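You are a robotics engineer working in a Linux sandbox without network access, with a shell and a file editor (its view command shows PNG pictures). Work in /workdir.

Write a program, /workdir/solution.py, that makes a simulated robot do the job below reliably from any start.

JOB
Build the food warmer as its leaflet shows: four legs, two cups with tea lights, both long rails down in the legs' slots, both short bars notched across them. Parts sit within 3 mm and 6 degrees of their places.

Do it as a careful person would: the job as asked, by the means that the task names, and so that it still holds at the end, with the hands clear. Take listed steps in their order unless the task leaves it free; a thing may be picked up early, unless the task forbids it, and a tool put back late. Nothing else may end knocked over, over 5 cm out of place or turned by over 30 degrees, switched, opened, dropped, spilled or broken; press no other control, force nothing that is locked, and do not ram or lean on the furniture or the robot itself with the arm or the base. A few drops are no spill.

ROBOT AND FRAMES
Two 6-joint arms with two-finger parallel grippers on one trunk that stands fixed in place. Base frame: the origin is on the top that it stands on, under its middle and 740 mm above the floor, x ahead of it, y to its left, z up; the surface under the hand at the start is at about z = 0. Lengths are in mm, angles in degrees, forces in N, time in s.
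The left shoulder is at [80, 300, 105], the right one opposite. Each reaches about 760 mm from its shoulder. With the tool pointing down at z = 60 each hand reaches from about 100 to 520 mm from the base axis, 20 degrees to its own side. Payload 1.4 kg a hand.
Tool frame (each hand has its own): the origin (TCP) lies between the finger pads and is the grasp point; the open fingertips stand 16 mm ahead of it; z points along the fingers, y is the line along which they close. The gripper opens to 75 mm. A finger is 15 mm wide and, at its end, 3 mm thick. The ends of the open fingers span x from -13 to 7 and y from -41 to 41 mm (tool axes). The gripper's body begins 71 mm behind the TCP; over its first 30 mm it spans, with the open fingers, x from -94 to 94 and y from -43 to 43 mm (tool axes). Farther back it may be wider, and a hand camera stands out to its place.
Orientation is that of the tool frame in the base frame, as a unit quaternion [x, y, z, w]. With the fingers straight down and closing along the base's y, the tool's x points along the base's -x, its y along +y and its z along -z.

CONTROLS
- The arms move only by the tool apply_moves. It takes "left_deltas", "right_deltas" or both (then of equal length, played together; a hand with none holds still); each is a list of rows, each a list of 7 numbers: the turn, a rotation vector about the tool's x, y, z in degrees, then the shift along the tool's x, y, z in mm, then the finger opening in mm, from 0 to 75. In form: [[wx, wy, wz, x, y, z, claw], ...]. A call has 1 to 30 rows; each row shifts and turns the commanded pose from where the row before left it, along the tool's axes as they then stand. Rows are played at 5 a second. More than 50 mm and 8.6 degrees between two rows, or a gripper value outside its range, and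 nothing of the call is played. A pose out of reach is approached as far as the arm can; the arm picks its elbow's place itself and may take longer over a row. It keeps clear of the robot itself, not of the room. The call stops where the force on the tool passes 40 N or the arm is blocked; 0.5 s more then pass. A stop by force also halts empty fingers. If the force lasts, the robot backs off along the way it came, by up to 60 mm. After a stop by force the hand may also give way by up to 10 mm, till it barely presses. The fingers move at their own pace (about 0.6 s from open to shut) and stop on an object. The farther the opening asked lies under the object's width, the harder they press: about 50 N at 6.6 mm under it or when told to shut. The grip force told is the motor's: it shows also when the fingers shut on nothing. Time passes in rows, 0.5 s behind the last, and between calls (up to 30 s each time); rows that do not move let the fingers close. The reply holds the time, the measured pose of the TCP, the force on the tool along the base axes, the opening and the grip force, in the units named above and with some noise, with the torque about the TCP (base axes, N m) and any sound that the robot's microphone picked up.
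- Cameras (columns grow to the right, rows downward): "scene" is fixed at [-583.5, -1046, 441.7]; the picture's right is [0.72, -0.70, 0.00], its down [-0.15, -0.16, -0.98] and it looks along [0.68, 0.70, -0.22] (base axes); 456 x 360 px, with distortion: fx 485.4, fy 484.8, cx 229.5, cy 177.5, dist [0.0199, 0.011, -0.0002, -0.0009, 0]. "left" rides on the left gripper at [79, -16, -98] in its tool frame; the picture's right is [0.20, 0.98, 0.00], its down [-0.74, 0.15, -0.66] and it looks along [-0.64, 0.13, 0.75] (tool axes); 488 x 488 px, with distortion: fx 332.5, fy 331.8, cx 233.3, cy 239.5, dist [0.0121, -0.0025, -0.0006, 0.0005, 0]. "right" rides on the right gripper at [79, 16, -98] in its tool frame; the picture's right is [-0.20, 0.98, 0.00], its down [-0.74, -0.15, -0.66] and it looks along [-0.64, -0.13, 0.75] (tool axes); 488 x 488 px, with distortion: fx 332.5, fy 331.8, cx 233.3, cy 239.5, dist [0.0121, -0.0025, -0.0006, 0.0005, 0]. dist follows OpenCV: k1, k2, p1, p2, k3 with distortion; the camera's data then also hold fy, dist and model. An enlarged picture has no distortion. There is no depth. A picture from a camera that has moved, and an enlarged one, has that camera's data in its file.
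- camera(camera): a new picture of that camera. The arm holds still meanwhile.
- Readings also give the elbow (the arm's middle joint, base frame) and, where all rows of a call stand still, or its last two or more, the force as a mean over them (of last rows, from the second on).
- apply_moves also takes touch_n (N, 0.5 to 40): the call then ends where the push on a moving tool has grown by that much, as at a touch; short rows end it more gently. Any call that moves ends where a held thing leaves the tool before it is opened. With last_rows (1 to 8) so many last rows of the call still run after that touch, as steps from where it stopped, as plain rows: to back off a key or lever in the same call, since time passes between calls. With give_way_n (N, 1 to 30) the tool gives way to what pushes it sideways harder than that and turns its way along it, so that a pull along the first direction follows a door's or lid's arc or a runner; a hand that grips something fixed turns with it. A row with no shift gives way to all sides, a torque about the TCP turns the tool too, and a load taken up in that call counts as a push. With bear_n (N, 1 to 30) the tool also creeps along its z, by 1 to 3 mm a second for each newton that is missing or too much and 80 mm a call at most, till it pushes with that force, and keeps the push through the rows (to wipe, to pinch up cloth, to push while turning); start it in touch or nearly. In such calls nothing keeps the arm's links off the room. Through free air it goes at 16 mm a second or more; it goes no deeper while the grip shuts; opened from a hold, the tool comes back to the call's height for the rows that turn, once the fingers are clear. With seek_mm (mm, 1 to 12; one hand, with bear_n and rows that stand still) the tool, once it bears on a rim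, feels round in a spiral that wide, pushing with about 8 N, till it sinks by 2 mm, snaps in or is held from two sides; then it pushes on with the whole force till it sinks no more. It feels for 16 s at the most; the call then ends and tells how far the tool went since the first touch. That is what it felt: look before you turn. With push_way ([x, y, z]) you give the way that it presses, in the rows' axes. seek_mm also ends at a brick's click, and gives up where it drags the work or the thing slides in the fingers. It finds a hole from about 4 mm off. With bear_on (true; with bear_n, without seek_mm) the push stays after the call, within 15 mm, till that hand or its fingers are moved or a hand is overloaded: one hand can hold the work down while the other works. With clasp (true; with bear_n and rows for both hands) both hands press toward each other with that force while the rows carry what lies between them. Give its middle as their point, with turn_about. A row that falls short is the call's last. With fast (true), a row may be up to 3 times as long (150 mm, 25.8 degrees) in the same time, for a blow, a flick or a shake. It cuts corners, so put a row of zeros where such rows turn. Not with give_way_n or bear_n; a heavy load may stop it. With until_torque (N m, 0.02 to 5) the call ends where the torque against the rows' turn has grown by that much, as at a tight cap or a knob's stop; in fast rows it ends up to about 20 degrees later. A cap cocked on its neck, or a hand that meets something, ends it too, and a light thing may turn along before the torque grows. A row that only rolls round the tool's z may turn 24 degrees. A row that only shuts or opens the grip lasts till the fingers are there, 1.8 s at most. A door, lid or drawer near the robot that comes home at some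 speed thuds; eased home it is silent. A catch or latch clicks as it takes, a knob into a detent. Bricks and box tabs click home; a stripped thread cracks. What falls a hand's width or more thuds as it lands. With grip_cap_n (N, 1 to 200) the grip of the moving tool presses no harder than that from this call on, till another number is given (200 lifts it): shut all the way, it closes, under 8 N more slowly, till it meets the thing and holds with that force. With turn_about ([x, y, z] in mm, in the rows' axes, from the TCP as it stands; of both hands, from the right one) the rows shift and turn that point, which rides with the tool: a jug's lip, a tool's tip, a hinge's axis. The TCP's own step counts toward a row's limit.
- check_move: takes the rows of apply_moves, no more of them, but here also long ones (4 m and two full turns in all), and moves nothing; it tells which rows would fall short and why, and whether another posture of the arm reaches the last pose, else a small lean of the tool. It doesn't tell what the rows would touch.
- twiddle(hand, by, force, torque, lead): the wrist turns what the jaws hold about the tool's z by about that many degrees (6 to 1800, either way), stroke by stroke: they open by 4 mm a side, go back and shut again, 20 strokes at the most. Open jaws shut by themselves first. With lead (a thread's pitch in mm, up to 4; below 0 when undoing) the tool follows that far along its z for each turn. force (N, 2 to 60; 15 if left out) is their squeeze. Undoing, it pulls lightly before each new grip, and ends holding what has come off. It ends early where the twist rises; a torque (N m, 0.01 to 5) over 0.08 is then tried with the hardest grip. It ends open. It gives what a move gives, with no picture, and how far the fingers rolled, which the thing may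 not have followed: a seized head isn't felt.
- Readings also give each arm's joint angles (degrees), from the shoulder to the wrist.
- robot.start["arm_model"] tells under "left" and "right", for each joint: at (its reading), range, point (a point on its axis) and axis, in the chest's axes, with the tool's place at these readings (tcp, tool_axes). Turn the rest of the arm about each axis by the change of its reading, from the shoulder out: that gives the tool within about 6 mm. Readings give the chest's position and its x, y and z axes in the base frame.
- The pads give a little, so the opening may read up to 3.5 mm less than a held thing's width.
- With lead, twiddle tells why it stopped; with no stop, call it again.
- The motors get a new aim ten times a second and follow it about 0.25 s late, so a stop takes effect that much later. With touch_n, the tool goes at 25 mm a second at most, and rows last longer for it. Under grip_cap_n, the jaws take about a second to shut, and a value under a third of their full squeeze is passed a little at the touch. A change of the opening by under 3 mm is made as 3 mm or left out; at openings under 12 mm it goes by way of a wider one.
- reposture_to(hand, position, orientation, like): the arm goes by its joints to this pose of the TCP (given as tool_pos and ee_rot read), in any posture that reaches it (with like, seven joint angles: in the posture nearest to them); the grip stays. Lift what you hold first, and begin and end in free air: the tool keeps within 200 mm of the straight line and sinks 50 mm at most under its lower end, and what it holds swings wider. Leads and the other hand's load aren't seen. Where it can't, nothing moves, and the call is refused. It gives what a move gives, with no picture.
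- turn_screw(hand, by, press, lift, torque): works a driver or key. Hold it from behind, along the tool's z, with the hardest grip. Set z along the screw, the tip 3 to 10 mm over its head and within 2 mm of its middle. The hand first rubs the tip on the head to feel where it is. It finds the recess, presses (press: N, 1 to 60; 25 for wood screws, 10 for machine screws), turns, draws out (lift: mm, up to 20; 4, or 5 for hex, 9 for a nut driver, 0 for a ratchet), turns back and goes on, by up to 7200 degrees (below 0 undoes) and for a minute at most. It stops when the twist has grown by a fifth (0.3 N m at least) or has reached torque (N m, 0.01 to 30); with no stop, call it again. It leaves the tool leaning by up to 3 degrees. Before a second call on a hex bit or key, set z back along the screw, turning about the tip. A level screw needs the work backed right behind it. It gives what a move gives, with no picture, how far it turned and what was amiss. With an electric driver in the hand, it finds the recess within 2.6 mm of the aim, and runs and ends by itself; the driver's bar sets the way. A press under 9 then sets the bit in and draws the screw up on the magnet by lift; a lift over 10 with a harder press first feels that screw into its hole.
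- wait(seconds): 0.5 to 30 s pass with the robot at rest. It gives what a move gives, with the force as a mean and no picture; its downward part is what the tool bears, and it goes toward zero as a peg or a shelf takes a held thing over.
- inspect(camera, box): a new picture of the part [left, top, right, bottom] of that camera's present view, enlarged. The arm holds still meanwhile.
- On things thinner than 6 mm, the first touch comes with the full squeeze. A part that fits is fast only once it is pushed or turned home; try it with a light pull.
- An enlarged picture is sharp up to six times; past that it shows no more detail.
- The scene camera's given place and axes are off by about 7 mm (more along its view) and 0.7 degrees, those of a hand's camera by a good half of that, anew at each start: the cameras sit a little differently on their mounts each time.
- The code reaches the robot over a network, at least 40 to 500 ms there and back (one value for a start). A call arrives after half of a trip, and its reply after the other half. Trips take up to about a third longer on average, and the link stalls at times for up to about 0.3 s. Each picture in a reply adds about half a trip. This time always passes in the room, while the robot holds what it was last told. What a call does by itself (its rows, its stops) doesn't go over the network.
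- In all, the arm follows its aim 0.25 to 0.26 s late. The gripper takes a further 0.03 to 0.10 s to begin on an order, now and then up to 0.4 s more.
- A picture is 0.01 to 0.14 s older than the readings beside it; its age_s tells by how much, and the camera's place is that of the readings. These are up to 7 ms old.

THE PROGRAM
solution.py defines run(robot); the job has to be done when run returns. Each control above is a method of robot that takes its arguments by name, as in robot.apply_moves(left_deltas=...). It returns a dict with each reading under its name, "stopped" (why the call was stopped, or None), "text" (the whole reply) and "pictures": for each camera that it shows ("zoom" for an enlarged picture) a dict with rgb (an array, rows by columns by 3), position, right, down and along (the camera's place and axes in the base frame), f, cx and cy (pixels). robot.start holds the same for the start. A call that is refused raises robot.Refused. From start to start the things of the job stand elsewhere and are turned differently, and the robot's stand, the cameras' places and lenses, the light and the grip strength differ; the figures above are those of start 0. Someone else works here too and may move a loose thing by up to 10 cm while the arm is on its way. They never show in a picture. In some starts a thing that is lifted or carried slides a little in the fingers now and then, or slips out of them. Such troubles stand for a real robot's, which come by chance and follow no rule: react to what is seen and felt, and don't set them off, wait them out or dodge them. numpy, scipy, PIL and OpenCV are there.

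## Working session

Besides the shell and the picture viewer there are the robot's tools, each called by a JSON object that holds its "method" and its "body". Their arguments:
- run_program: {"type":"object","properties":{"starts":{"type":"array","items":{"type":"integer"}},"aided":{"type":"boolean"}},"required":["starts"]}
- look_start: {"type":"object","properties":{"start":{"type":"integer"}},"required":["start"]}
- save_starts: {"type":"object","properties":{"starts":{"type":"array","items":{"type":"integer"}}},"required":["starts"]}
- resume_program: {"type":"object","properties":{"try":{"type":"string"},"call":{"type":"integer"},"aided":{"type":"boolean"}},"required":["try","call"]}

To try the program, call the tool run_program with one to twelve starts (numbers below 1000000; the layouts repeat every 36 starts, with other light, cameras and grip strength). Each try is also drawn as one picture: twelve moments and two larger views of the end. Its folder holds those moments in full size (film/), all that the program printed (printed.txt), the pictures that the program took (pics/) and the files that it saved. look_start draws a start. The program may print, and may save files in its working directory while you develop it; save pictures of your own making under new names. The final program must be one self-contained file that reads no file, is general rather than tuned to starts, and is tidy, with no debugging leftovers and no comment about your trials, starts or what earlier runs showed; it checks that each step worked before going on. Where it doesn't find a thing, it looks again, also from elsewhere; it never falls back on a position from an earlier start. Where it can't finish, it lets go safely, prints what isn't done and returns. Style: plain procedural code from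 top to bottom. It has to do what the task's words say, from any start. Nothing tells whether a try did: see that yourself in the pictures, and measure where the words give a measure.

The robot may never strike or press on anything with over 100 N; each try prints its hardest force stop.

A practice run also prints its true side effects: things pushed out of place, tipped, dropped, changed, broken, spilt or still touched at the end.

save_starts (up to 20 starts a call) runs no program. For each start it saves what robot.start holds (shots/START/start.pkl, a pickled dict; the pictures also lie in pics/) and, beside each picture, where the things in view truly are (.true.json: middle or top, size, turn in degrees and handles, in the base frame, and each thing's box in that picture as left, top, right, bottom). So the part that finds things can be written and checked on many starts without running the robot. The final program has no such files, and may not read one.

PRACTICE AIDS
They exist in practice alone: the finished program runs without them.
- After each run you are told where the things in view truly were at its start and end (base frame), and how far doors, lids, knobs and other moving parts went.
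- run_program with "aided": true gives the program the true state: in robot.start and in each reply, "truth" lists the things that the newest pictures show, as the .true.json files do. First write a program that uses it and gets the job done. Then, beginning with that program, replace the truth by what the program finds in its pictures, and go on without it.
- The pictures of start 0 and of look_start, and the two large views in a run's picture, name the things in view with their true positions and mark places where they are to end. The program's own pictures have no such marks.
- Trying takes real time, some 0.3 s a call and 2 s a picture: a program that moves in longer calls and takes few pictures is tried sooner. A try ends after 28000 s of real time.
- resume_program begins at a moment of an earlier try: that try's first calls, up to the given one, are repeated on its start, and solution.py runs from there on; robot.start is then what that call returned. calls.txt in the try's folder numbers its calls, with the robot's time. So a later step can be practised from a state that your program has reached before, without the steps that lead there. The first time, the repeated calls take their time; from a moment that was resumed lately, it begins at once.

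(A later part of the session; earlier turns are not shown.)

{"method": "run_program", "body": {"starts": [132,133,134,135,136,137,138,139,140,141,142,143], "aided": true}}

```text
start 132: the program ran to its end; ended at 1317 s after 615 calls; force stops 0; side effects: none; picture: runs/040_start132/film.png
truly, at the start (base frame, mm): cast iron warmer base middle [463.0, 161.0, 18.0], turned -179.0 degrees; slotted brass leg middle [408.0, 375.0, 52.0], turned -85.0 degrees; slotted brass leg middle [472.0, 381.0, 52.0], turned 5.0 degrees; slotted brass leg middle [414.0, 311.0, 52.0], turned 5.0 degrees; slotted brass leg middle [478.0, 317.0, 52.0], turned -85.0 degrees; long steel rail middle [347.0, -111.0, 20.0], turned -106.0 degrees; short copper bar middle [222.0, 49.0, 12.0], turned 9.0 degrees; long steel rail middle [442.0, -83.0, 12.0], turned 82.0 degrees; short copper bar middle [164.0, -43.0, 12.0], turned 133.0 degrees; red candle cup middle [253.0, 157.0, 10.0], turned 37.0 degrees; tea light middle [168.0, 443.0, 12.0], turned 139.0 degrees; leg rack middle [443.0, 346.0, 14.0], turned -85.0 degrees; white nozzle middle [311.0, -386.0, 28.0], turned -90.0 degrees; square post middle [435.0, -445.0, 104.0], turned -90.0 degrees; nozzle cradle middle [321.0, -385.0, 14.0], turned -90.0 degrees; warmer leaflet middle [583.0, -215.0, 133.0], turned -90.0 degrees
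truly, at the end (base frame, mm): cast iron warmer base middle [463.0, 161.0, 18.0], turned -179.0 degrees; slotted brass leg middle [374.0, 104.0, 57.0], turned -179.0 degrees; slotted brass leg middle [554.0, 106.0, 57.0], turned 1.0 degrees; slotted brass leg middle [553.0, 218.0, 57.0], turned 1.0 degrees; slotted brass leg middle [373.0, 216.0, 57.0], turned -179.0 degrees; long steel rail middle [464.0, 217.0, 94.0], turned 0.0 degrees; short copper bar middle [507.0, 160.0, 94.0], turned 91.0 degrees; red candle cup middle [504.0, 162.0, 23.0], turned -119.0 degrees; tea light middle [504.0, 162.0, 30.0], turned -139.0 degrees; long steel rail middle [465.0, 105.0, 94.0], turned -180.0 degrees; short copper bar middle [423.0, 161.0, 94.0], turned 90.0 degrees; red candle cup middle [424.0, 160.0, 23.0], turned 116.0 degrees; tea light middle [425.0, 161.0, 30.0], turned 20.0 degrees; square post middle [435.0, -445.0, 104.0], turned -90.0 degrees; square post middle [435.0, -545.0, 104.0], turned -90.0 degrees; round plunger rod middle [435.0, -495.0, 72.0], turned -90.0 degrees
a cup is no longer where it was
The food warmer is built.

start 133: the program ran to its end; ended at 1290 s after 587 calls; force stops 0; side effects: none; picture: runs/040_start133/film.png
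truly, at the start (base frame, mm): cast iron warmer base middle [342.0, 30.0, 18.0], turned -90.0 degrees; slotted brass leg middle [324.0, 283.0, 52.0], turned -85.0 degrees; slotted brass leg middle [387.0, 289.0, 52.0], turned 5.0 degrees; slotted brass leg middle [330.0, 219.0, 52.0], turned 5.0 degrees; slotted brass leg middle [393.0, 225.0, 52.0], turned -85.0 degrees; long steel rail middle [169.0, -160.0, 12.0], turned 86.0 degrees; short copper bar middle [454.0, -268.0, 12.0], turned 99.0 degrees; red candle cup middle [188.0, 339.0, 10.0], turned -132.0 degrees; tea light middle [144.0, 152.0, 12.0], turned 39.0 degrees; long steel rail middle [401.0, -243.0, 20.0], turned -91.0 degrees; short copper bar middle [321.0, -241.0, 20.0], turned -91.0 degrees; red candle cup middle [515.0, 276.0, 10.0], turned 43.0 degrees; tea light middle [478.0, 88.0, 12.0], turned 74.0 degrees; leg rack middle [359.0, 254.0, 14.0], turned -85.0 degrees; bar rack middle [341.0, -242.0, 9.0], turned -91.0 degrees; warmer leaflet middle [583.0, -315.0, 133.0], turned -90.0 degrees
truly, at the end (base frame, mm): cast iron warmer base middle [342.0, 30.0, 18.0], turned -90.0 degrees; slotted brass leg middle [398.0, -60.0, 57.0], turned -90.0 degrees; slotted brass leg middle [398.0, 120.0, 57.0], turned -90.0 degrees; slotted brass leg middle [286.0, 120.0, 57.0], turned -90.0 degrees; slotted brass leg middle [286.0, -60.0, 57.0], turned -90.0 degrees; long steel rail middle [398.0, 30.0, 94.0], turned 90.0 degrees; short copper bar middle [343.0, -13.0, 94.0], turned -180.0 degrees; red candle cup middle [341.0, -10.0, 23.0], turned -163.0 degrees; tea light middle [343.0, 68.0, 30.0], turned 23.0 degrees; long steel rail middle [287.0, 29.0, 94.0], turned -90.0 degrees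; short copper bar middle [342.0, 72.0, 94.0], turned -180.0 degrees; red candle cup middle [343.0, 69.0, 23.0], turned -1.0 degrees; tea light middle [341.0, -11.0, 30.0], turned 104.0 degrees; square post middle [435.0, -545.0, 104.0], turned -90.0 degrees; square post middle [435.0, -645.0, 104.0], turned -90.0 degrees; round plunger rod middle [435.0, -595.0, 72.0], turned -90.0 degrees
a cup is no longer where it was
The food warmer is built.

start 134: the program ran to its end; ended at 1291 s after 662 calls; force stops 0; side effects: none; picture: runs/040_start134/film.png
truly, at the start (base frame, mm): cast iron warmer base middle [519.0, 130.0, 18.0], turned 9.0 degrees; slotted brass leg middle [378.0, 390.0, 52.0], turned -72.0 degrees; slotted brass leg middle [439.0, 409.0, 52.0], turned 18.0 degrees; slotted brass leg middle [398.0, 329.0, 52.0], turned 17.0 degrees; slotted brass leg middle [458.0, 349.0, 52.0], turned -72.0 degrees; long steel rail middle [354.0, 120.0, 12.0], turned 102.0 degrees; short copper bar middle [141.0, -209.0, 12.0], turned -91.0 degrees; red candle cup middle [283.0, 352.0, 10.0], turned -20.0 degrees; tea light middle [245.0, 159.0, 12.0], turned 93.0 degrees; long steel rail middle [460.0, -153.0, 12.0], turned -92.0 degrees; short copper bar middle [188.0, 32.0, 12.0], turned -13.0 degrees; red candle cup middle [168.0, 382.0, 10.0], turned -145.0 degrees; tea light middle [205.0, 240.0, 12.0], turned 172.0 degrees; leg rack middle [418.0, 369.0, 14.0], turned -72.0 degrees; white nozzle middle [311.0, -386.0, 28.0], turned -90.0 degrees; square post middle [435.0, -445.0, 104.0], turned -90.0 degrees
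truly, at the end (base frame, mm): cast iron warmer base middle [519.0, 130.0, 18.0], turned 9.0 degrees; slotted brass leg middle [421.0, 171.0, 57.0], turned -171.0 degrees; slotted brass leg middle [599.0, 200.0, 57.0], turned 9.0 degrees; slotted brass leg middle [617.0, 89.0, 57.0], turned 9.0 degrees; slotted brass leg middle [439.0, 60.0, 57.0], turned 9.0 degrees; long steel rail middle [528.0, 75.0, 94.0], turned -171.0 degrees; short copper bar middle [478.0, 123.0, 94.0], turned -81.0 degrees; red candle cup middle [560.0, 136.0, 23.0], turned -56.0 degrees; tea light middle [561.0, 136.0, 30.0], turned 102.0 degrees; long steel rail middle [511.0, 185.0, 94.0], turned 9.0 degrees; short copper bar middle [561.0, 136.0, 94.0], turned 99.0 degrees; red candle cup middle [479.0, 124.0, 23.0], turned 120.0 degrees; tea light middle [479.0, 125.0, 30.0], turned -105.0 degrees; square post middle [435.0, -445.0, 104.0], turned -90.0 degrees; square post middle [435.0, -545.0, 104.0], turned -90.0 degrees; round plunger rod middle [435.0, -495.0, 72.0], turned -90.0 degrees
a light is no longer where it was
The food warmer is built.

start 135: the program ran to its end; ended at 1571 s after 649 calls; force stops 0; side effects: none; picture: runs/040_start135/film.png
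truly, at the start (base frame, mm): cast iron warmer base middle [400.0, 52.0, 18.0], turned 0.0 degrees; slotted brass leg middle [451.0, 290.0, 52.0], turned -116.0 degrees; slotted brass leg middle [509.0, 262.0, 52.0], turned -26.0 degrees; slotted brass leg middle [423.0, 232.0, 52.0], turned -26.0 degrees; slotted brass leg middle [481.0, 204.0, 52.0], turned -116.0 degrees; long steel rail middle [362.0, -235.0, 20.0], turned -90.0 degrees; short copper bar middle [282.0, -235.0, 20.0], turned -90.0 degrees; red candle cup middle [306.0, 346.0, 10.0], turned -48.0 degrees; tea light middle [201.0, 333.0, 12.0], turned -106.0 degrees; long steel rail middle [140.0, -141.0, 12.0], turned -99.0 degrees; short copper bar middle [462.0, -260.0, 12.0], turned 88.0 degrees; red candle cup middle [331.0, 250.0, 10.0], turned 3.0 degrees; tea light middle [187.0, 155.0, 12.0], turned 104.0 degrees; leg rack middle [466.0, 247.0, 14.0], turned -116.0 degrees; bar rack middle [342.0, -235.0, 9.0], turned -90.0 degrees; warmer leaflet middle [583.0, -315.0, 133.0], turned -90.0 degrees
truly, at the end (base frame, mm): cast iron warmer base middle [400.0, 52.0, 18.0], turned 0.0 degrees; slotted brass leg middle [310.0, -4.0, 57.0], turned -180.0 degrees; slotted brass leg middle [490.0, -4.0, 57.0], turned 0.0 degrees; slotted brass leg middle [490.0, 109.0, 57.0], turned 0.0 degrees; slotted brass leg middle [310.0, 108.0, 57.0], turned -180.0 degrees; long steel rail middle [399.0, -3.0, 94.0], turned 0.0 degrees; short copper bar middle [358.0, 53.0, 94.0], turned -91.0 degrees; red candle cup middle [439.0, 51.0, 23.0], turned -92.0 degrees; tea light middle [360.0, 52.0, 30.0], turned 150.0 degrees; long steel rail middle [401.0, 109.0, 94.0], turned 0.0 degrees; short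 copper bar middle [442.0, 52.0, 94.0], turned -91.0 degrees; red candle cup middle [360.0, 53.0, 23.0], turned -47.0 degrees; tea light middle [440.0, 51.0, 30.0], turned 104.0 degrees; square post middle [435.0, -545.0, 104.0], turned -90.0 degrees; square post middle [435.0, -645.0, 104.0], turned -90.0 degrees; round plunger rod middle [435.0, -595.0, 72.0], turned -90.0 degrees
a cup is no longer where it was
a rail does not sit in its place
The food warmer is built.

start 136: the program ran to its end; ended at 1266 s after 621 calls; force stops 0; side effects: none; picture: runs/040_start136/film.png
truly, at the start (base frame, mm): cast iron warmer base middle [368.0, 42.0, 18.0], turned -91.0 degrees; slotted brass leg middle [448.0, 293.0, 52.0], turned -93.0 degrees; slotted brass leg middle [512.0, 289.0, 52.0], turned -3.0 degrees; slotted brass leg middle [445.0, 229.0, 52.0], turned -3.0 degrees; slotted brass leg middle [508.0, 225.0, 52.0], turned -93.0 degrees; long steel rail middle [357.0, -256.0, 20.0], turned -86.0 degrees; short copper bar middle [277.0, -261.0, 20.0], turned -86.0 degrees; red candle cup middle [251.0, 213.0, 10.0], turned 2.0 degrees; tea light middle [119.0, 24.0, 12.0], turned 150.0 degrees; long steel rail middle [416.0, -275.0, 20.0], turned -104.0 degrees; short copper bar middle [131.0, -272.0, 12.0], turned 92.0 degrees; red candle cup middle [521.0, 89.0, 10.0], turned 62.0 degrees; tea light middle [207.0, -91.0, 12.0], turned -7.0 degrees; leg rack middle [478.0, 259.0, 14.0], turned -93.0 degrees; bar rack middle [337.0, -257.0, 9.0], turned -86.0 degrees; warmer leaflet middle [583.0, -315.0, 133.0], turned -90.0 degrees
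truly, at the end (base frame, mm): cast iron warmer base middle [368.0, 42.0, 18.0], turned -91.0 degrees; slotted brass leg middle [422.0, -49.0, 57.0], turned -91.0 degrees; slotted brass leg middle [314.0, 133.0, 57.0], turned -91.0 degrees; slotted brass leg middle [426.0, 131.0, 57.0], turned -91.0 degrees; slotted brass leg middle [310.0, -47.0, 57.0], turned -91.0 degrees; long steel rail middle [424.0, 41.0, 94.0], turned -91.0 degrees; short copper bar middle [368.0, 84.0, 94.0], turned 178.0 degrees; red candle cup middle [366.0, 3.0, 23.0], turned -43.0 degrees; tea light middle [366.0, 3.0, 30.0], turned 29.0 degrees; long steel rail middle [312.0, 44.0, 94.0], turned -91.0 degrees; short copper bar middle [367.0, 0.0, 94.0], turned -2.0 degrees; red candle cup middle [369.0, 82.0, 23.0], turned 61.0 degrees; tea light middle [369.0, 82.0, 30.0], turned 66.0 degrees; square post middle [435.0, -545.0, 104.0], turned -90.0 degrees; square post middle [435.0, -645.0, 104.0], turned -90.0 degrees; round plunger rod middle [435.0, -595.0, 72.0], turned -90.0 degrees
truly, parts that move: third window handle turns from 0 (shut) to 90 (open) degrees: 0 at the start, 0 to 0 on the way, 0 at the end
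The food warmer is built.

start 137: the program ran to its end; ended at 1094 s after 561 calls; force stops 0; side effects: none; picture: runs/040_start137/film.png
truly, at the start (base frame, mm): cast iron warmer base middle [391.0, 34.0, 18.0], turned -96.0 degrees; slotted brass leg middle [326.0, 312.0, 52.0], turned -88.0 degrees; slotted brass leg middle [390.0, 314.0, 52.0], turned 2.0 degrees; slotted brass leg middle [328.0, 248.0, 52.0], turned 2.0 degrees; slotted brass leg middle [392.0, 250.0, 52.0], turned -88.0 degrees; long steel rail middle [194.0, -191.0, 12.0], turned -86.0 degrees; short copper bar middle [277.0, -228.0, 20.0], turned -109.0 degrees; red candle cup middle [563.0, 135.0, 10.0], turned -107.0 degrees; tea light middle [216.0, 368.0, 12.0], turned -165.0 degrees; long steel rail middle [445.0, -277.0, 12.0], turned 103.0 degrees; short copper bar middle [314.0, -240.0, 20.0], turned -109.0 degrees; red candle cup middle [203.0, 7.0, 10.0], turned -55.0 degrees; tea light middle [194.0, 112.0, 12.0], turned -43.0 degrees; leg rack middle [359.0, 281.0, 14.0], turned -88.0 degrees; bar rack middle [333.0, -247.0, 9.0], turned -109.0 degrees; warmer leaflet middle [584.0, -351.0, 133.0], turned -90.0 degrees
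truly, at the end (base frame, mm): cast iron warmer base middle [391.0, 34.0, 18.0], turned -96.0 degrees; slotted brass leg middle [325.0, -49.0, 57.0], turned -96.0 degrees; slotted brass leg middle [457.0, 118.0, 57.0], turned -97.0 degrees; slotted brass leg middle [346.0, 130.0, 57.0], turned -96.0 degrees; slotted brass leg middle [437.0, -61.0, 57.0], turned -96.0 degrees; long steel rail middle [336.0, 41.0, 94.0], turned -96.0 degrees; short copper bar middle [397.0, 77.0, 94.0], turned 174.0 degrees; red candle cup middle [396.0, 75.0, 23.0], turned -144.0 degrees; tea light middle [397.0, 76.0, 30.0], turned 99.0 degrees; long steel rail middle [447.0, 29.0, 94.0], turned -97.0 degrees; short copper bar middle [386.0, -6.0, 94.0], turned 174.0 degrees; red candle cup middle [386.0, -6.0, 23.0], turned -46.0 degrees; tea light middle [387.0, -7.0, 30.0], turned -125.0 degrees; square post middle [435.0, -545.0, 104.0], turned -90.0 degrees; square post middle [435.0, -645.0, 104.0], turned -90.0 degrees; white nozzle middle [311.0, -486.0, 28.0], turned -90.0 degrees
The food warmer is built.

start 138: the program ran to its end; ended at 1218 s after 558 calls; force stops 0; side effects: none; picture: runs/040_start138/film.png
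truly, at the start (base frame, mm): cast iron warmer base middle [367.0, 277.0, 18.0], turned -6.0 degrees; slotted brass leg middle [366.0, 476.0, 52.0], turned -89.0 degrees; slotted brass leg middle [430.0, 477.0, 52.0], turned 1.0 degrees; slotted brass leg middle [367.0, 412.0, 52.0], turned 1.0 degrees; slotted brass leg middle [431.0, 413.0, 52.0], turned -89.0 degrees; long steel rail middle [390.0, -4.0, 20.0], turned -109.0 degrees; short copper bar middle [165.0, 3.0, 12.0], turned -22.0 degrees; red candle cup middle [279.0, 501.0, 10.0], turned -42.0 degrees; long steel rail middle [427.0, -17.0, 20.0], turned -109.0 degrees; short copper bar middle [352.0, 10.0, 20.0], turned -109.0 degrees; red candle cup middle [150.0, 138.0, 10.0], turned -36.0 degrees; tea light middle [204.0, 517.0, 12.0], turned 73.0 degrees; white nozzle middle [311.0, -286.0, 28.0], turned -90.0 degrees; square post middle [435.0, -345.0, 104.0], turned -90.0 degrees; nozzle cradle middle [321.0, -285.0, 14.0], turned -90.0 degrees; leg rack middle [398.0, 444.0, 14.0], turned -89.0 degrees
truly, at the end (base frame, mm): cast iron warmer base middle [367.0, 277.0, 18.0], turned -6.0 degrees; slotted brass leg middle [284.0, 342.0, 57.0], turned 174.0 degrees; slotted brass leg middle [451.0, 212.0, 57.0], turned -6.0 degrees; slotted brass leg middle [463.0, 323.0, 57.0], turned -6.0 degrees; slotted brass leg middle [272.0, 230.0, 57.0], turned 174.0 degrees; long steel rail middle [374.0, 332.0, 94.0], turned -6.0 degrees; short copper bar middle [409.0, 273.0, 94.0], turned -97.0 degrees; red candle cup middle [407.0, 273.0, 23.0], turned -138.0 degrees; tea light middle [328.0, 281.0, 30.0], turned -31.0 degrees; long steel rail middle [361.0, 221.0, 94.0], turned -6.0 degrees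; short copper bar middle [326.0, 280.0, 94.0], turned 83.0 degrees; red candle cup middle [327.0, 280.0, 23.0], turned -29.0 degrees; tea light middle [408.0, 273.0, 30.0], turned 7.0 degrees; square post middle [435.0, -445.0, 104.0], turned -90.0 degrees; square post middle [435.0, -345.0, 104.0], turned -90.0 degrees; round plunger rod middle [435.0, -395.0, 72.0], turned -90.0 degrees
a rail does not sit in its place
The food warmer is built.

start 139: the program ran to its end; ended at 1888 s after 831 calls; force stops 0; side effects: none; picture: runs/040_start139/film.png
truly, at the start (base frame, mm): cast iron warmer base middle [295.0, 169.0, 18.0], turned -6.0 degrees; slotted brass leg middle [417.0, 361.0, 52.0], turned -56.0 degrees; slotted brass leg middle [470.0, 397.0, 52.0], turned 34.0 degrees; slotted brass leg middle [452.0, 308.0, 52.0], turned 34.0 degrees; slotted brass leg middle [506.0, 344.0, 52.0], turned -56.0 degrees; long steel rail middle [327.0, -65.0, 20.0], turned -93.0 degrees; short copper bar middle [111.0, 45.0, 12.0], turned 75.0 degrees; red candle cup middle [-10.0, 456.0, 10.0], turned -127.0 degrees; tea light middle [276.0, 349.0, 12.0], turned -115.0 degrees; long steel rail middle [382.0, -186.0, 12.0], turned -109.0 degrees; short copper bar middle [180.0, -60.0, 12.0], turned 93.0 degrees; red candle cup middle [460.0, 226.0, 10.0], turned 179.0 degrees; tea light middle [242.0, 408.0, 12.0], turned 90.0 degrees; square post middle [385.0, -395.0, 104.0], turned -90.0 degrees; round plunger rod middle [385.0, -445.0, 72.0], turned -90.0 degrees; white nozzle middle [261.0, -336.0, 28.0], turned -90.0 degrees
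truly, at the end (base frame, mm): cast iron warmer base middle [295.0, 169.0, 18.0], turned -6.0 degrees; slotted brass leg middle [390.0, 216.0, 57.0], turned 175.0 degrees; slotted brass leg middle [200.0, 122.0, 57.0], turned -6.0 degrees; slotted brass leg middle [379.0, 104.0, 57.0], turned -6.0 degrees; slotted brass leg middle [211.0, 234.0, 57.0], turned 174.0 degrees; long steel rail middle [290.0, 113.0, 94.0], turned -6.0 degrees; short copper bar middle [254.0, 173.0, 94.0], turned 85.0 degrees; red candle cup middle [255.0, 173.0, 23.0], turned 44.0 degrees; tea light middle [255.0, 173.0, 30.0], turned -81.0 degrees; long steel rail middle [300.0, 224.0, 94.0], turned -6.0 degrees; short copper bar middle [337.0, 164.0, 94.0], turned 84.0 degrees; red candle cup middle [334.0, 166.0, 23.0], turned -158.0 degrees; tea light middle [334.0, 166.0, 30.0], turned 26.0 degrees; square post middle [385.0, -495.0, 104.0], turned -90.0 degrees; square post middle [385.0, -395.0, 104.0], turned -90.0 degrees; round plunger rod middle [385.0, -445.0, 72.0], turned -90.0 degrees
truly, parts that move: third window handle turns from 0 (shut) to 90 (open) degrees: 0 at the start, 0 to 0 on the way, 0 at the end
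no cup is within reach
no cup is within reach
no cup is within reach
a light is no longer where it was
The food warmer is built.

start 140: the program ran to its end; ended at 1186 s after 558 calls; force stops 0; side effects: none; picture: runs/040_start140/film.png
truly, at the start (base frame, mm): cast iron warmer base middle [319.0, 422.0, 18.0], turned -106.0 degrees; slotted brass leg middle [295.0, 676.0, 52.0], turned -66.0 degrees; slotted brass leg middle [353.0, 702.0, 52.0], turned 24.0 degrees; slotted brass leg middle [321.0, 618.0, 52.0], turned 24.0 degrees; slotted brass leg middle [379.0, 644.0, 52.0], turned -66.0 degrees; long steel rail middle [383.0, 143.0, 20.0], turned -108.0 degrees; short copper bar middle [307.0, 167.0, 20.0], turned -108.0 degrees; red candle cup middle [125.0, 409.0, 10.0], turned 82.0 degrees; tea light middle [34.0, 502.0, 12.0], turned 31.0 degrees; long steel rail middle [141.0, 181.0, 12.0], turned 84.0 degrees; short copper bar middle [345.0, 155.0, 20.0], turned -108.0 degrees; red candle cup middle [501.0, 375.0, 10.0], turned 28.0 degrees; tea light middle [134.0, 694.0, 12.0], turned 73.0 degrees; square post middle [435.0, -245.0, 104.0], turned -90.0 degrees; plunger handle middle [342.0, -205.0, 16.0], turned -90.0 degrees; nozzle clip middle [237.0, -220.0, 14.0], turned -90.0 degrees
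truly, at the end (base frame, mm): cast iron warmer base middle [319.0, 422.0, 18.0], turned -106.0 degrees; slotted brass leg middle [347.0, 321.0, 57.0], turned -106.0 degrees; slotted brass leg middle [290.0, 525.0, 57.0], turned -106.0 degrees; slotted brass leg middle [397.0, 493.0, 57.0], turned 74.0 degrees; slotted brass leg middle [240.0, 352.0, 57.0], turned -106.0 degrees; long steel rail middle [373.0, 408.0, 94.0], turned 74.0 degrees; short copper bar middle [330.0, 464.0, 94.0], turned 164.0 degrees; red candle cup middle [307.0, 383.0, 23.0], turned 126.0 degrees; tea light middle [306.0, 384.0, 30.0], turned -75.0 degrees; long steel rail middle [265.0, 439.0, 94.0], turned 74.0 degrees; short copper bar middle [307.0, 383.0, 94.0], turned -16.0 degrees; red candle cup middle [329.0, 460.0, 23.0], turned 26.0 degrees; tea light middle [329.0, 460.0, 30.0], turned 12.0 degrees; stuffer base middle [362.0, -420.0, 37.0], turned -90.0 degrees; steel barrel middle [432.0, -610.0, 50.0], turned -90.0 degrees; thumb nut middle [217.0, -455.0, 9.0], turned -90.0 degrees
the left arm did not get through: it fell short
The food warmer is built.

start 141: the program ran to its end; ended at 1205 s after 621 calls; force stops 0; side effects: none; picture: runs/040_start141/film.png
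truly, at the start (base frame, mm): cast iron warmer base middle [350.0, 80.0, 18.0], turned -5.0 degrees; slotted brass leg middle [349.0, 295.0, 52.0], turned -108.0 degrees; slotted brass leg middle [410.0, 276.0, 52.0], turned -18.0 degrees; slotted brass leg middle [330.0, 234.0, 52.0], turned -18.0 degrees; slotted brass leg middle [391.0, 215.0, 52.0], turned -108.0 degrees; long steel rail middle [364.0, -181.0, 20.0], turned -103.0 degrees; short copper bar middle [462.0, -129.0, 12.0], turned -89.0 degrees; red candle cup middle [484.0, 215.0, 10.0], turned 92.0 degrees; tea light middle [208.0, 263.0, 12.0], turned 73.0 degrees; long steel rail middle [403.0, -190.0, 20.0], turned -103.0 degrees; short copper bar middle [177.0, -100.0, 12.0], turned -70.0 degrees; red candle cup middle [573.0, 71.0, 10.0], turned -42.0 degrees; tea light middle [185.0, 357.0, 12.0], turned 76.0 degrees; leg rack middle [370.0, 255.0, 14.0], turned -108.0 degrees; bar rack middle [345.0, -176.0, 9.0], turned -103.0 degrees; warmer leaflet middle [583.0, -315.0, 133.0], turned -90.0 degrees
truly, at the end (base frame, mm): cast iron warmer base middle [350.0, 80.0, 18.0], turned -5.0 degrees; slotted brass leg middle [445.0, 127.0, 57.0], turned 175.0 degrees; slotted brass leg middle [255.0, 32.0, 57.0], turned -5.0 degrees; slotted brass leg middle [435.0, 16.0, 57.0], turned -5.0 degrees; slotted brass leg middle [266.0, 144.0, 57.0], turned 175.0 degrees; long steel rail middle [356.0, 136.0, 94.0], turned -5.0 degrees; short copper bar middle [310.0, 84.0, 94.0], turned -95.0 degrees; red candle cup middle [390.0, 76.0, 23.0], turned 12.0 degrees; tea light middle [390.0, 75.0, 30.0], turned 8.0 degrees; long steel rail middle [346.0, 24.0, 94.0], turned 175.0 degrees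; short copper bar middle [393.0, 76.0, 94.0], turned -95.0 degrees; red candle cup middle [311.0, 84.0, 23.0], turned -76.0 degrees; tea light middle [311.0, 83.0, 30.0], turned -49.0 degrees; square post middle [435.0, -545.0, 104.0], turned -90.0 degrees; square post middle [435.0, -645.0, 104.0], turned -90.0 degrees; round plunger rod middle [435.0, -595.0, 72.0], turned -90.0 degrees
truly, parts that move: third window handle turns from 0 (shut) to 90 (open) degrees: 0 at the start, 0 to 0 on the way, 0 at the end
The food warmer is built.

start 142: the program ran to its end; ended at 1494 s after 664 calls; force stops 0; side effects: none; picture: runs/040_start142/film.png
truly, at the start (base frame, mm): cast iron warmer base middle [342.0, 130.0, 18.0], turned -90.0 degrees; slotted brass leg middle [383.0, 388.0, 52.0], turned -75.0 degrees; slotted brass leg middle [445.0, 405.0, 52.0], turned 15.0 degrees; slotted brass leg middle [400.0, 326.0, 52.0], turned 16.0 degrees; slotted brass leg middle [462.0, 343.0, 52.0], turned -75.0 degrees; long steel rail middle [362.0, -135.0, 20.0], turned -90.0 degrees; short copper bar middle [172.0, -150.0, 12.0], turned 107.0 degrees; red candle cup middle [233.0, 302.0, 10.0], turned 109.0 degrees; tea light middle [156.0, 297.0, 12.0], turned -101.0 degrees; long steel rail middle [443.0, -40.0, 12.0], turned 89.0 degrees; short copper bar middle [136.0, 69.0, 12.0], turned 7.0 degrees; red candle cup middle [569.0, 149.0, 10.0], turned 140.0 degrees; tea light middle [200.0, 425.0, 12.0], turned 140.0 degrees; leg rack middle [422.0, 366.0, 14.0], turned -75.0 degrees; white nozzle middle [311.0, -386.0, 28.0], turned -90.0 degrees; square post middle [435.0, -445.0, 104.0], turned -90.0 degrees
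truly, at the end (base frame, mm): cast iron warmer base middle [342.0, 130.0, 18.0], turned -90.0 degrees; slotted brass leg middle [398.0, 40.0, 57.0], turned -90.0 degrees; slotted brass leg middle [286.0, 220.0, 57.0], turned -90.0 degrees; slotted brass leg middle [398.0, 220.0, 57.0], turned -90.0 degrees; slotted brass leg middle [286.0, 40.0, 57.0], turned -90.0 degrees; long steel rail middle [398.0, 131.0, 94.0], turned -90.0 degrees; short copper bar middle [342.0, 88.0, 94.0], turned 180.0 degrees; red candle cup middle [342.0, 91.0, 23.0], turned 33.0 degrees; tea light middle [343.0, 169.0, 30.0], turned 108.0 degrees; long steel rail middle [287.0, 131.0, 94.0], turned 90.0 degrees; short copper bar middle [343.0, 173.0, 94.0], turned 0.0 degrees; red candle cup middle [343.0, 170.0, 23.0], turned 126.0 degrees; tea light middle [342.0, 91.0, 30.0], turned 50.0 degrees; square post middle [435.0, -445.0, 104.0], turned -90.0 degrees; square post middle [435.0, -545.0, 104.0], turned -90.0 degrees; round plunger rod middle [435.0, -495.0, 72.0], turned -90.0 degrees
truly, parts that move: brown pizza box lid flap turns from 90 (shut) to 0 (open) degrees: 0 at the start, 0 to 0 on the way, 0 at the end
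the left arm did not get through: stopped in row 8 (left hand): the held thing left the tool; the commanded pose is now the measured one
a light is no longer where it was
a light is no longer where it was
no light is within reach
no light is within reach
no light is within reach
The food warmer is built.

start 143: the program ran to its end; ended at 1013 s after 510 calls; force stops 0; side effects: none; picture: runs/040_start143/film.png
truly, at the start (base frame, mm): cast iron warmer base middle [323.0, 3.0, 18.0], turned 166.0 degrees; slotted brass leg middle [370.0, 248.0, 52.0], turned -67.0 degrees; slotted brass leg middle [429.0, 274.0, 52.0], turned 23.0 degrees; slotted brass leg middle [396.0, 190.0, 52.0], turned 23.0 degrees; slotted brass leg middle [454.0, 215.0, 52.0], turned -67.0 degrees; long steel rail middle [353.0, -247.0, 20.0], turned -95.0 degrees; short copper bar middle [127.0, -183.0, 12.0], turned 88.0 degrees; red candle cup middle [71.0, 128.0, 10.0], turned 6.0 degrees; tea light middle [274.0, 160.0, 12.0], turned 36.0 degrees; long steel rail middle [448.0, -257.0, 12.0], turned -100.0 degrees; short copper bar middle [244.0, -156.0, 12.0], turned -16.0 degrees; red candle cup middle [438.0, 369.0, 10.0], turned -145.0 degrees; tea light middle [174.0, 194.0, 12.0], turned -17.0 degrees; leg rack middle [412.0, 232.0, 14.0], turned -67.0 degrees; bar rack middle [333.0, -245.0, 9.0], turned -95.0 degrees; warmer leaflet middle [583.0, -315.0, 133.0], turned -90.0 degrees
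truly, at the end (base frame, mm): cast iron warmer base middle [323.0, 3.0, 18.0], turned 166.0 degrees; slotted brass leg middle [222.0, -30.0, 57.0], turned -14.0 degrees; slotted brass leg middle [397.0, -73.0, 57.0], turned -14.0 degrees; slotted brass leg middle [249.0, 78.0, 57.0], turned -14.0 degrees; slotted brass leg middle [424.0, 35.0, 57.0], turned 167.0 degrees; long steel rail middle [336.0, 57.0, 94.0], turned 166.0 degrees; short copper bar middle [282.0, 13.0, 94.0], turned 76.0 degrees; red candle cup middle [283.0, 12.0, 23.0], turned -6.0 degrees; tea light middle [362.0, -7.0, 30.0], turned 23.0 degrees; long steel rail middle [309.0, -51.0, 94.0], turned 166.0 degrees; short copper bar middle [364.0, -7.0, 94.0], turned 76.0 degrees; red candle cup middle [361.0, -6.0, 23.0], turned 142.0 degrees; tea light middle [284.0, 11.0, 30.0], turned -75.0 degrees; square post middle [435.0, -545.0, 104.0], turned -90.0 degrees; square post middle [435.0, -645.0, 104.0], turned -90.0 degrees; round plunger rod middle [435.0, -595.0, 72.0], turned -90.0 degrees
truly, parts that move: brown pizza box lid flap turns from 90 (shut) to 0 (open) degrees: 0 at the start, 0 to 0 on the way, 0 at the end
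The food warmer is built.
```

```bash
cd /workdir && ls && wc -l src/*.py && diff -r src src_037 && echo same; ls runs 2>/dev/null | tail -5; cat tools/lg.sh
```

```text
exp
pics
runs
shots
solution.py
src
src_021
src_022
src_024
src_026
src_027
src_028
src_030
src_034
src_037
start0
tools
   173 src/a_geometry.py
   108 src/b_models.py
   193 src/c_fit.py
   133 src/d_arm.py
    77 src/e_room.py
   228 src/f_find.py
   273 src/g_plan.py
   172 src/h_move.py
   237 src/i_look.py
   384 src/j_work.py
  1978 total
same
040_start139
040_start140
040_start141
040_start142
040_start143
#!/bin/bash
# lg.sh RUNDIR [pattern]
grep -v candidate /workdir/runs/$1/dbg.txt | sed 's/ sd \[.*//; s/np.float64//g' | grep -E "${2:-.}" | cut -c1-${3:-140}
```

```bash
cd /workdir && cat src/g_plan.py
```

```text
# ---------------------------------------------------------------- planning

# The leaflet's order, with each part's place on the base.
PLACES = ([("cup", shift(x, 0, 13)) for x in (40, -40)] + [("light", shift(x, 0, 18)) for x in (40, -40)]
          + [("leg", shift(x, y, 13)) for x, y in np.multiply(CORNERS, (90, 56))]
          + [("rail", shift(0, y, 82.5)) for y in (56, -56)] + [("bar", shift(x, 0, 82.5) @ turn(2, 90)) for x in (42, -42)])
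PLACES_OF = {kind: [place for place, (other, _) in enumerate(PLACES) if other == kind] for kind, _ in PLACES}
# How far above its place a part meets each rim that it has to pass, and at what height it is let go.
GATES = dict(cup=(6.1,), light=(15,), leg=(22,), rail=(14, 4), bar=(24, 11.6))
LET_GO = dict(cup=0, light=3, leg=0, rail=0, bar=0)
# The points of a part at which another kind of part carries it.
BEARINGS = {("light", "cup"): [(0, 0, 0)], ("rail", "leg"): [(90, 0, 8), (-90, 0, 8)], ("bar", "rail"): [(56, 0, 12), (-56, 0, 12)]}
PAD, SPARE, SPOTS = np.array([-2, 0, 9]), 20, (-62, -24, -12, 0, 12, 24, 62)
SYMMETRY = {kind: turn(2, np.arange(0, 360, 15)) if SIZE[kind][3] else HALF_TURN for kind in GATES}
LANDMARKS = [(x, y, z) for x in (-90, -40, 0, 40, 90) for y in (-56, 0, 56) for z in (13, 35) if z < 20 or abs(x * y) > 5000]
# The wall behind the table, with its window sill.
WALL = [block(shift(740, 0, 0), 50, 900, 900), block(shift(690, 0, 95), 52, 900, 38)]
TRUNK = [block(np.eye(4), 0, 0, 60, 48), block(turn(1, -14), 0, 0, 700, 30)]
TRUNK += [block(shift(60, 300 * side, z), *size) for side in (1, -1) for z, *size in ((0, 36, 100, 20), (55, 0, 0, 105, 55))]


def grasp(frame, tilt):
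    """The tool's pose with its pads at a frame, closing along the frame's y and tilted about it from straight down."""
    return frame @ turn(1, -tilt) @ TOOL_DOWN @ shift(*-PAD)


def tip_grasp(frame, tilt):
    """The same, but with the lowest corner of the fingertips level with the frame."""
    tool = grasp(np.eye(4), tilt)
    return frame @ shift(0, 0, -at(tool, [(7, 0, 16), (-13, 0, 16), (-35, 0, -12)])[:, 2].min()) @ tool


def upright_grasps(kind):
    """The ways to hold a part from above: the tool's pose in its frame, and what speaks against it."""
    found = []
    if kind in ("cup", "light"):
        for tilt in range(-21, 50, 7):
            found.append((tip_grasp(shift(0, 0, 8 if kind == "cup" else 14), tilt), abs(tilt - 12) / 30))
    if kind == "leg":
        for z, yaw, tilt in itertools.product((56, 68), (0, 90), range(-20, 70, 8)):
            found.append((grasp(shift(0, 0, z) @ turn(2, yaw), tilt), abs(tilt - 14) / 30 + (z > 60) + max(tilt - 35, 0) / 6))
    if kind in ("rail", "bar"):
        for x, tilt in itertools.product(SPOTS, range(-35, 60, 7)):
            end_unseen = tilt < (SIZE[kind][0] + x - 50) / 2
            found.append((tip_grasp(shift(x, 0, 14), tilt), abs(tilt - 20) / 30 + abs(x + 18) / 30 + 2 * (abs(x) > 30) + 2 * end_unseen))
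    return [np.array(column) for column in zip(*found)]


GRASPS = {kind: upright_grasps(kind) for kind in GATES}


def extent(kind, direction):
    """How thick a part is along a direction of its own frame."""
    half_x, half_y, height, radius = SIZE[kind]
    return np.abs(direction) @ (2 * half_x, 2 * half_y, height) + 2 * radius * norm(direction[:2])


def makeshift_grasps(kind, pose, square=True):
    """The ways to pick up a part that has fallen over: square to its faces, or with level fingers however it leans."""
    up, is_round = pose[2, :3], SIZE[kind][3] > 0
    upturned = is_round and up[2] < -0.7
    along = np.eye(3)[0 if upturned or kind in ("rail", "bar") else 2]
    up = unit(up - along * (up @ along))
    if upturned or (square and not is_round):
        up = np.sign(up) * np.eye(3)[np.abs(up).argmax()]
    level = shift(0, 0, SIZE[kind][2] / 2)
    level[:3, :3] = np.c_[along, np.cross(up, along), up]
    depth = min(extent(kind, up) / 2, 8)
    spots = [0] if is_round else [x for x in SPOTS if abs(x) < extent(kind, along) / 2 - 9]
    found = [(tip_grasp(level @ spin @ shift(x, 0, -share * depth), tilt), abs(tilt - 7) / 30 + abs(x) / 25 + 4 * (1 - share))
             for spin, x, share, tilt in itertools.product(SYMMETRY[kind] if upturned else HALF_TURN, spots, (1, 0.3), range(-49, 50, 7))]
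    return [np.array(column) for column in zip(*found)]


def rested(kind, pose):
    """A measured pose with two likely errors taken out: a small roll about the part's length, and a part sunk into the table."""
    axis, centre = 2 if kind == "leg" else 0, shift(0, 0, SIZE[kind][2] / 2)
    if not SIZE[kind][3] and abs(pose[2, axis]) < 0.75:
        roll = (np.degrees(np.arctan2(pose[2, (axis + 2) % 3], pose[2, (axis + 1) % 3])) + 45) % 90 - 45
        pose = pose @ centre @ turn(axis, roll * (abs(roll) < 10)) @ inv(centre)
    return shift(0, 0, max(-lowest(kind, pose), 0)) @ pose


def spare_for(pose):
    """How much wider than a part the fingers open. There may be little room around one that lies or is near the robot."""
    return SPARE if tilt_of(pose) < 40 and min(distance(pose[:3, 3], other) for other in TRUNK) > 50 else 12


def trunk(hand):
    """The robot's own body, as an arm's readings have it."""
    return [(frame @ inv(arm_errors(hand)[0]), half, radius) for frame, half, radius in TRUNK]


def obstacles(hand, apart_from=None):
    """All that an arm has to keep clear of."""
    base, other = base_pose(), OTHER[hand]
    resting = angles(other) if other in state["held"] else parked(other)
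    blocks = trunk(hand) + WALL
    blocks += [block(shift(*point - (0, 0, 45)), 0, 0, 90, 55) for point in arm_balls(other, resting)[0]]
    blocks += [block(true_pose(other, resting) @ shift(0, 0, -170), 95, 55, 186), part_block("base", base)]
    blocks += [block(base @ shift(x, y, 0), 14, 14, 35) for x, y in np.multiply(CORNERS, (90, 56))]
    blocks += [part_block(part["kind"], pose_of(part)) for part in state["parts"]
               if part is not apart_from and part is not state["held"].get(hand)]
    return blocks + state["racks"] + state["fixtures"]


def loose(kind):
    return [part for part in of_kind(kind) if "place" not in part]


def pose_of(part):
    for hand, held in state["held"].items():
        if part is held:
            return true_pose(hand) @ part["in_hand"]
    return base_pose() @ part["on_base"] if "place" in part else part["pose"]


def posture_costs(hand, tools, lift, slack=0):
    """The joint angles for poses of the tool, and what speaks against them: joints near their ends (also after a lift),
    a long reach, and likeness to what has been tried in vain."""
    joints = readings_for(hand, tools)
    room = np.minimum(joint_room(joints), joint_room(readings_for(hand, lift @ tools))) + slack
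    costs = np.where(room > 1, (5 / room.clip(1)) ** 2 + (joints[:, 4] / 50) ** 2 + (joints[:, 5] / 110) ** 2, np.inf)
    reach = norm(tools[:, :2, 3] - (60, 300 * SIDE[hand]), axis=1)
    costs += (-35 - joints[:, 2]).clip(0) / 6 + ((reach - 520).clip(0) / 18) ** 2
    costs += sum(8 / (1 + (norm(tools[:, :3, 3] - point, axis=1) / 20) ** 2) for point in state["blocked"])
    return joints, costs + sum(3 / (1 + (norm(joints - tried, axis=1) / 20) ** 2) for arm, tried in state["tried"] if arm == hand)


def trunk_costs(hand, joints, opening):
    """What speaks against postures that bring a hand near the robot's own body, from which the robot keeps a wide berth."""
    balls = hand_balls(hand, opening)
    return (45 - clearance(hand, joints, np.c_[balls[:, :3], balls[:, 3].clip(max=10)], trunk(hand))[0]).clip(0) / 3


def reach_costs(hand, poses, grasps, opening, blocks, slack=0):
    """What speaks against each grasp of a part, and which of these poses of it suits that grasp best."""
    joints, costs = posture_costs(hand, (poses[:, None] @ grasps).reshape(-1, 4, 4), shift(0, 0, 30), slack)
    good = costs < np.inf
    if good.any():
        gaps, lows = clearance(hand, joints[good], hand_balls(hand, opening), blocks)
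        body = lows[:, :BODY_BALLS].min(1)
        gaps = np.minimum(gaps, np.minimum(body - 6, lows.min(1) + 5)) + 1.5 * slack
        costs[good] += np.where(gaps > 2, 20 / gaps.clip(1) + (40 - body).clip(0) / 8, np.inf)
        costs[good] += trunk_costs(hand, joints[good], opening)
    costs = costs.reshape(len(poses), -1)
    return costs.min(0), poses[costs.argmin(0)]


def seat_of(place):
    """A place's pose on the base, moved along with the parts that carry it."""
    kind, seat = PLACES[place]
    spots, moves = [], []
    for part in on_warmer():
        nominal = PLACES[part["place"]][1]
        for spot in at(seat, BEARINGS.get((kind, part["kind"]), np.zeros((0, 3)))):
            if distance(spot, part_block(part["kind"], nominal)) < 5:
                spots.append(spot)
                moves.append(at(part["on_base"] @ inv(nominal), spot) - spot)
    if not spots:
        return seat
    moves = np.array(moves) @ seat[:3, :3]
    spread = at(inv(seat), spots)[:, 0]
    return seat @ shift(*moves.mean(0)[:2], 0) @ turn(2, np.degrees(spread @ moves[:, 1] / (spread @ spread + 1)))


def landmarks_seen(hand, tools):
    """How many landmarks of the base a hand's camera has in its picture at each of these poses of the tool."""
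    local = at(inv(tools @ state["mount"][hand]) @ base_pose(), LANDMARKS)
    return (np.abs(local[..., :2]).max(-1) < 0.68 * local[..., 2]).sum(-1)


def place_costs(hand, part, place, grasps, slack=0):
    kind = part["kind"]
    poses = shift(0, 0, 1.6 * LET_GO[kind]) @ base_pose() @ seat_of(place) @ SYMMETRY[kind]
    costs, poses = reach_costs(hand, poses, grasps, extent(kind, grasps[0, :3, 1]) + 10, obstacles(hand, part), slack)
    costs += 10 / (1 + landmarks_seen(hand, shift(0, 0, GATES[kind][0] + 10) @ poses @ grasps))
    return np.where(np.abs(grasps[:, 2, 1]) < 0.3, costs, np.inf), shift(0, 0, -1.6 * LET_GO[kind]) @ poses


def ball_gaps(first, first_sizes, second, second_sizes):
    """How near two sets of balls come to each other, for each of many positions."""
    return (norm(first[..., None, :] - second[..., None, :, :], axis=-1) - first_sizes[:, None] - second_sizes).min((-1, -2))


def hand_over_plan(giver, part, in_hand, wishes):
    """The cost of passing a part to the other hand in the air, the giver's joint angles and the taker's grasp.
    The wishes tell what speaks against each upright grasp for the taker."""
    kind, taker, random = part["kind"], OTHER[giver], state["random"]
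    grasps = (SYMMETRY[kind][:, None] @ GRASPS[kind][0]).reshape(-1, 4, 4)
    own, other = hand_balls(giver, extent(kind, in_hand[1, :3]) + 6), hand_balls(taker, extent(kind, grasps[0, :3, 1]) + SPARE)
    gaps = np.min([ball_gaps(at(in_hand @ shift(0, 0, up) @ grasps, other[:, :3]), other[:, 3], own[:, :3], own[:, 3])
                   for up in (0, 25)], 0)
    costs = np.where(gaps > 3, np.tile(wishes, len(SYMMETRY[kind])) + 30 / gaps.clip(1), np.inf)
    chosen = np.argsort(costs)[:40]
    poses = shift(*random.uniform((200, -90, 150), (430, 90, 320), (2000, 3)).T)
    poses[:, :3, :3] = Rotation.from_quat(random.normal(size=(2000, 4))).as_matrix()
    poses = poses[poses[:, 2, 2] > -0.2]
    giving, giver_costs = posture_costs(giver, poses @ inv(in_hand), np.eye(4))
    poses, giving, giver_costs = (values[giver_costs < 8] for values in (poses, giving, giver_costs))
    lifts = np.repeat(shift(*60 * poses[:, :3, 2].T), len(chosen), 0)
    taking, totals = posture_costs(taker, (poses[:, None] @ grasps[chosen]).reshape(-1, 4, 4), lifts)
    totals += (giver_costs[:, None] + costs[chosen]).ravel()
    fixed = [part_block(thing["kind"], pose_of(thing)) for thing in state["parts"] if thing is not part] + state["fixtures"]
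    for index in np.argsort(totals)[:min(60, (totals < np.inf).sum())]:
        arms = [(giver, giving[index // len(chosen)], own), (taker, taking[index], other)]
        links_apart = ball_gaps(*arm_balls(*arms[0][:2]), *arm_balls(*arms[1][:2]))
        clear = [clearance(hand, joints[None], balls, fixed) for hand, joints, balls in arms]
        if links_apart > 60 and all(gaps[0] > 30 and lows.min() > 70 for gaps, lows in clear):
            return totals[index], arms[0][1], grasps[chosen[index % len(chosen)]]
    return np.inf, None, None


def taker_wishes(hand, part, places):
    grasps, drawbacks = GRASPS[part["kind"]]
    return drawbacks + np.min([place_costs(hand, part, place, grasps)[0] for place in places], 0).clip(max=30)


def cost_of(plan):
    return plan[0]


def next_up(kind):
    """The loose parts of a kind that may be taken next, each with either hand. Those that lie on the base go first."""
    in_the_way = [part for part in loose(kind) if distance(middle(kind, part["pose"]), block(base_pose(), 112, 80, 150)) < 5]
    return itertools.product(in_the_way or loose(kind), SIDE)


def pick_costs(hand, part, square=True):
    """What speaks against each way to pick up a part, the pose of the part that goes with it, and the grasp."""
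    kind, pose = part["kind"], part["pose"]
    upright = square and tilt_of(pose) < (60 if SIZE[kind][3] else 40)
    grasps, drawbacks = GRASPS[kind] if upright else makeshift_grasps(kind, pose, square)
    poses = pose @ SYMMETRY[kind] if upright else pose[None]
    slants = np.abs(poses[:, 2, 1])
    costs, poses = reach_costs(hand, poses[slants < slants.min() + 0.15], grasps,
                               extent(kind, grasps[0, :3, 1]) + spare_for(pose), obstacles(hand, part), slack=0 if square else 3)
    return costs + drawbacks, poses, grasps


def choose_job(places):
    """The part, hand, pose of the part and grasp that suit the most awkward of these places best, and that place.
    Where no hand can well bring a part there by itself, the job may be to pass it to the other hand."""
    kind = PLACES[places[0]][0]
    jobs, detours = {place: [] for place in places}, []
    for part, hand in next_up(kind):
        part["pose"] = rested(kind, part["pose"])
        costs, poses, grasps = pick_costs(hand, part)
        detours += [(costs[i], part, hand, poses[i], grasps[i]) for i in np.argsort(costs)[:40]]
        for place in places:
            total = costs + place_costs(hand, part, place, grasps)[0]
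            best = total.argmin()
            jobs[place] += [(total[best], part, hand, poses[best], grasps[best], place)] * int(total[best] < np.inf)
    job, planned = max((min(found, key=cost_of) for found in jobs.values() if found), key=cost_of, default=(np.inf,)), 0
    dbg.say("jobs", kind, [(min(f, key=cost_of)[2], p, round(min(f, key=cost_of)[0], 1)) for p, f in jobs.items() if f])  #DBG
    for cost, part, hand, pose, tool in sorted(detours, key=cost_of):
        if cost + 13 < job[0] and planned < 12:
            cost += 6 + hand_over_plan(hand, part, inv(tool), taker_wishes(OTHER[hand], part, places))[0]
            job, planned = min(job, (cost, part, hand, pose, tool, OTHER[hand]), key=cost_of), planned + (cost < np.inf)
    if len(job) > 1 and job[5] in SIDE: dbg.say("detours", kind, [(job[2], round(job[0], 1))])  #DBG
    return job[1:]


def clearing_job(kind):
    """A job that only moves a part into the open, held anyhow."""
    jobs = []
    for part, hand in next_up(kind):
        costs, poses, grasps = pick_costs(hand, part, square=False)
        jobs += [(costs[i], part, hand, poses[i], grasps[i], None) for i in np.flatnonzero(costs < np.inf)]
    dbg.say("clearing", kind, len(jobs))  #DBG
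    return min(jobs, key=cost_of, default=(np.inf,))[1:]
```

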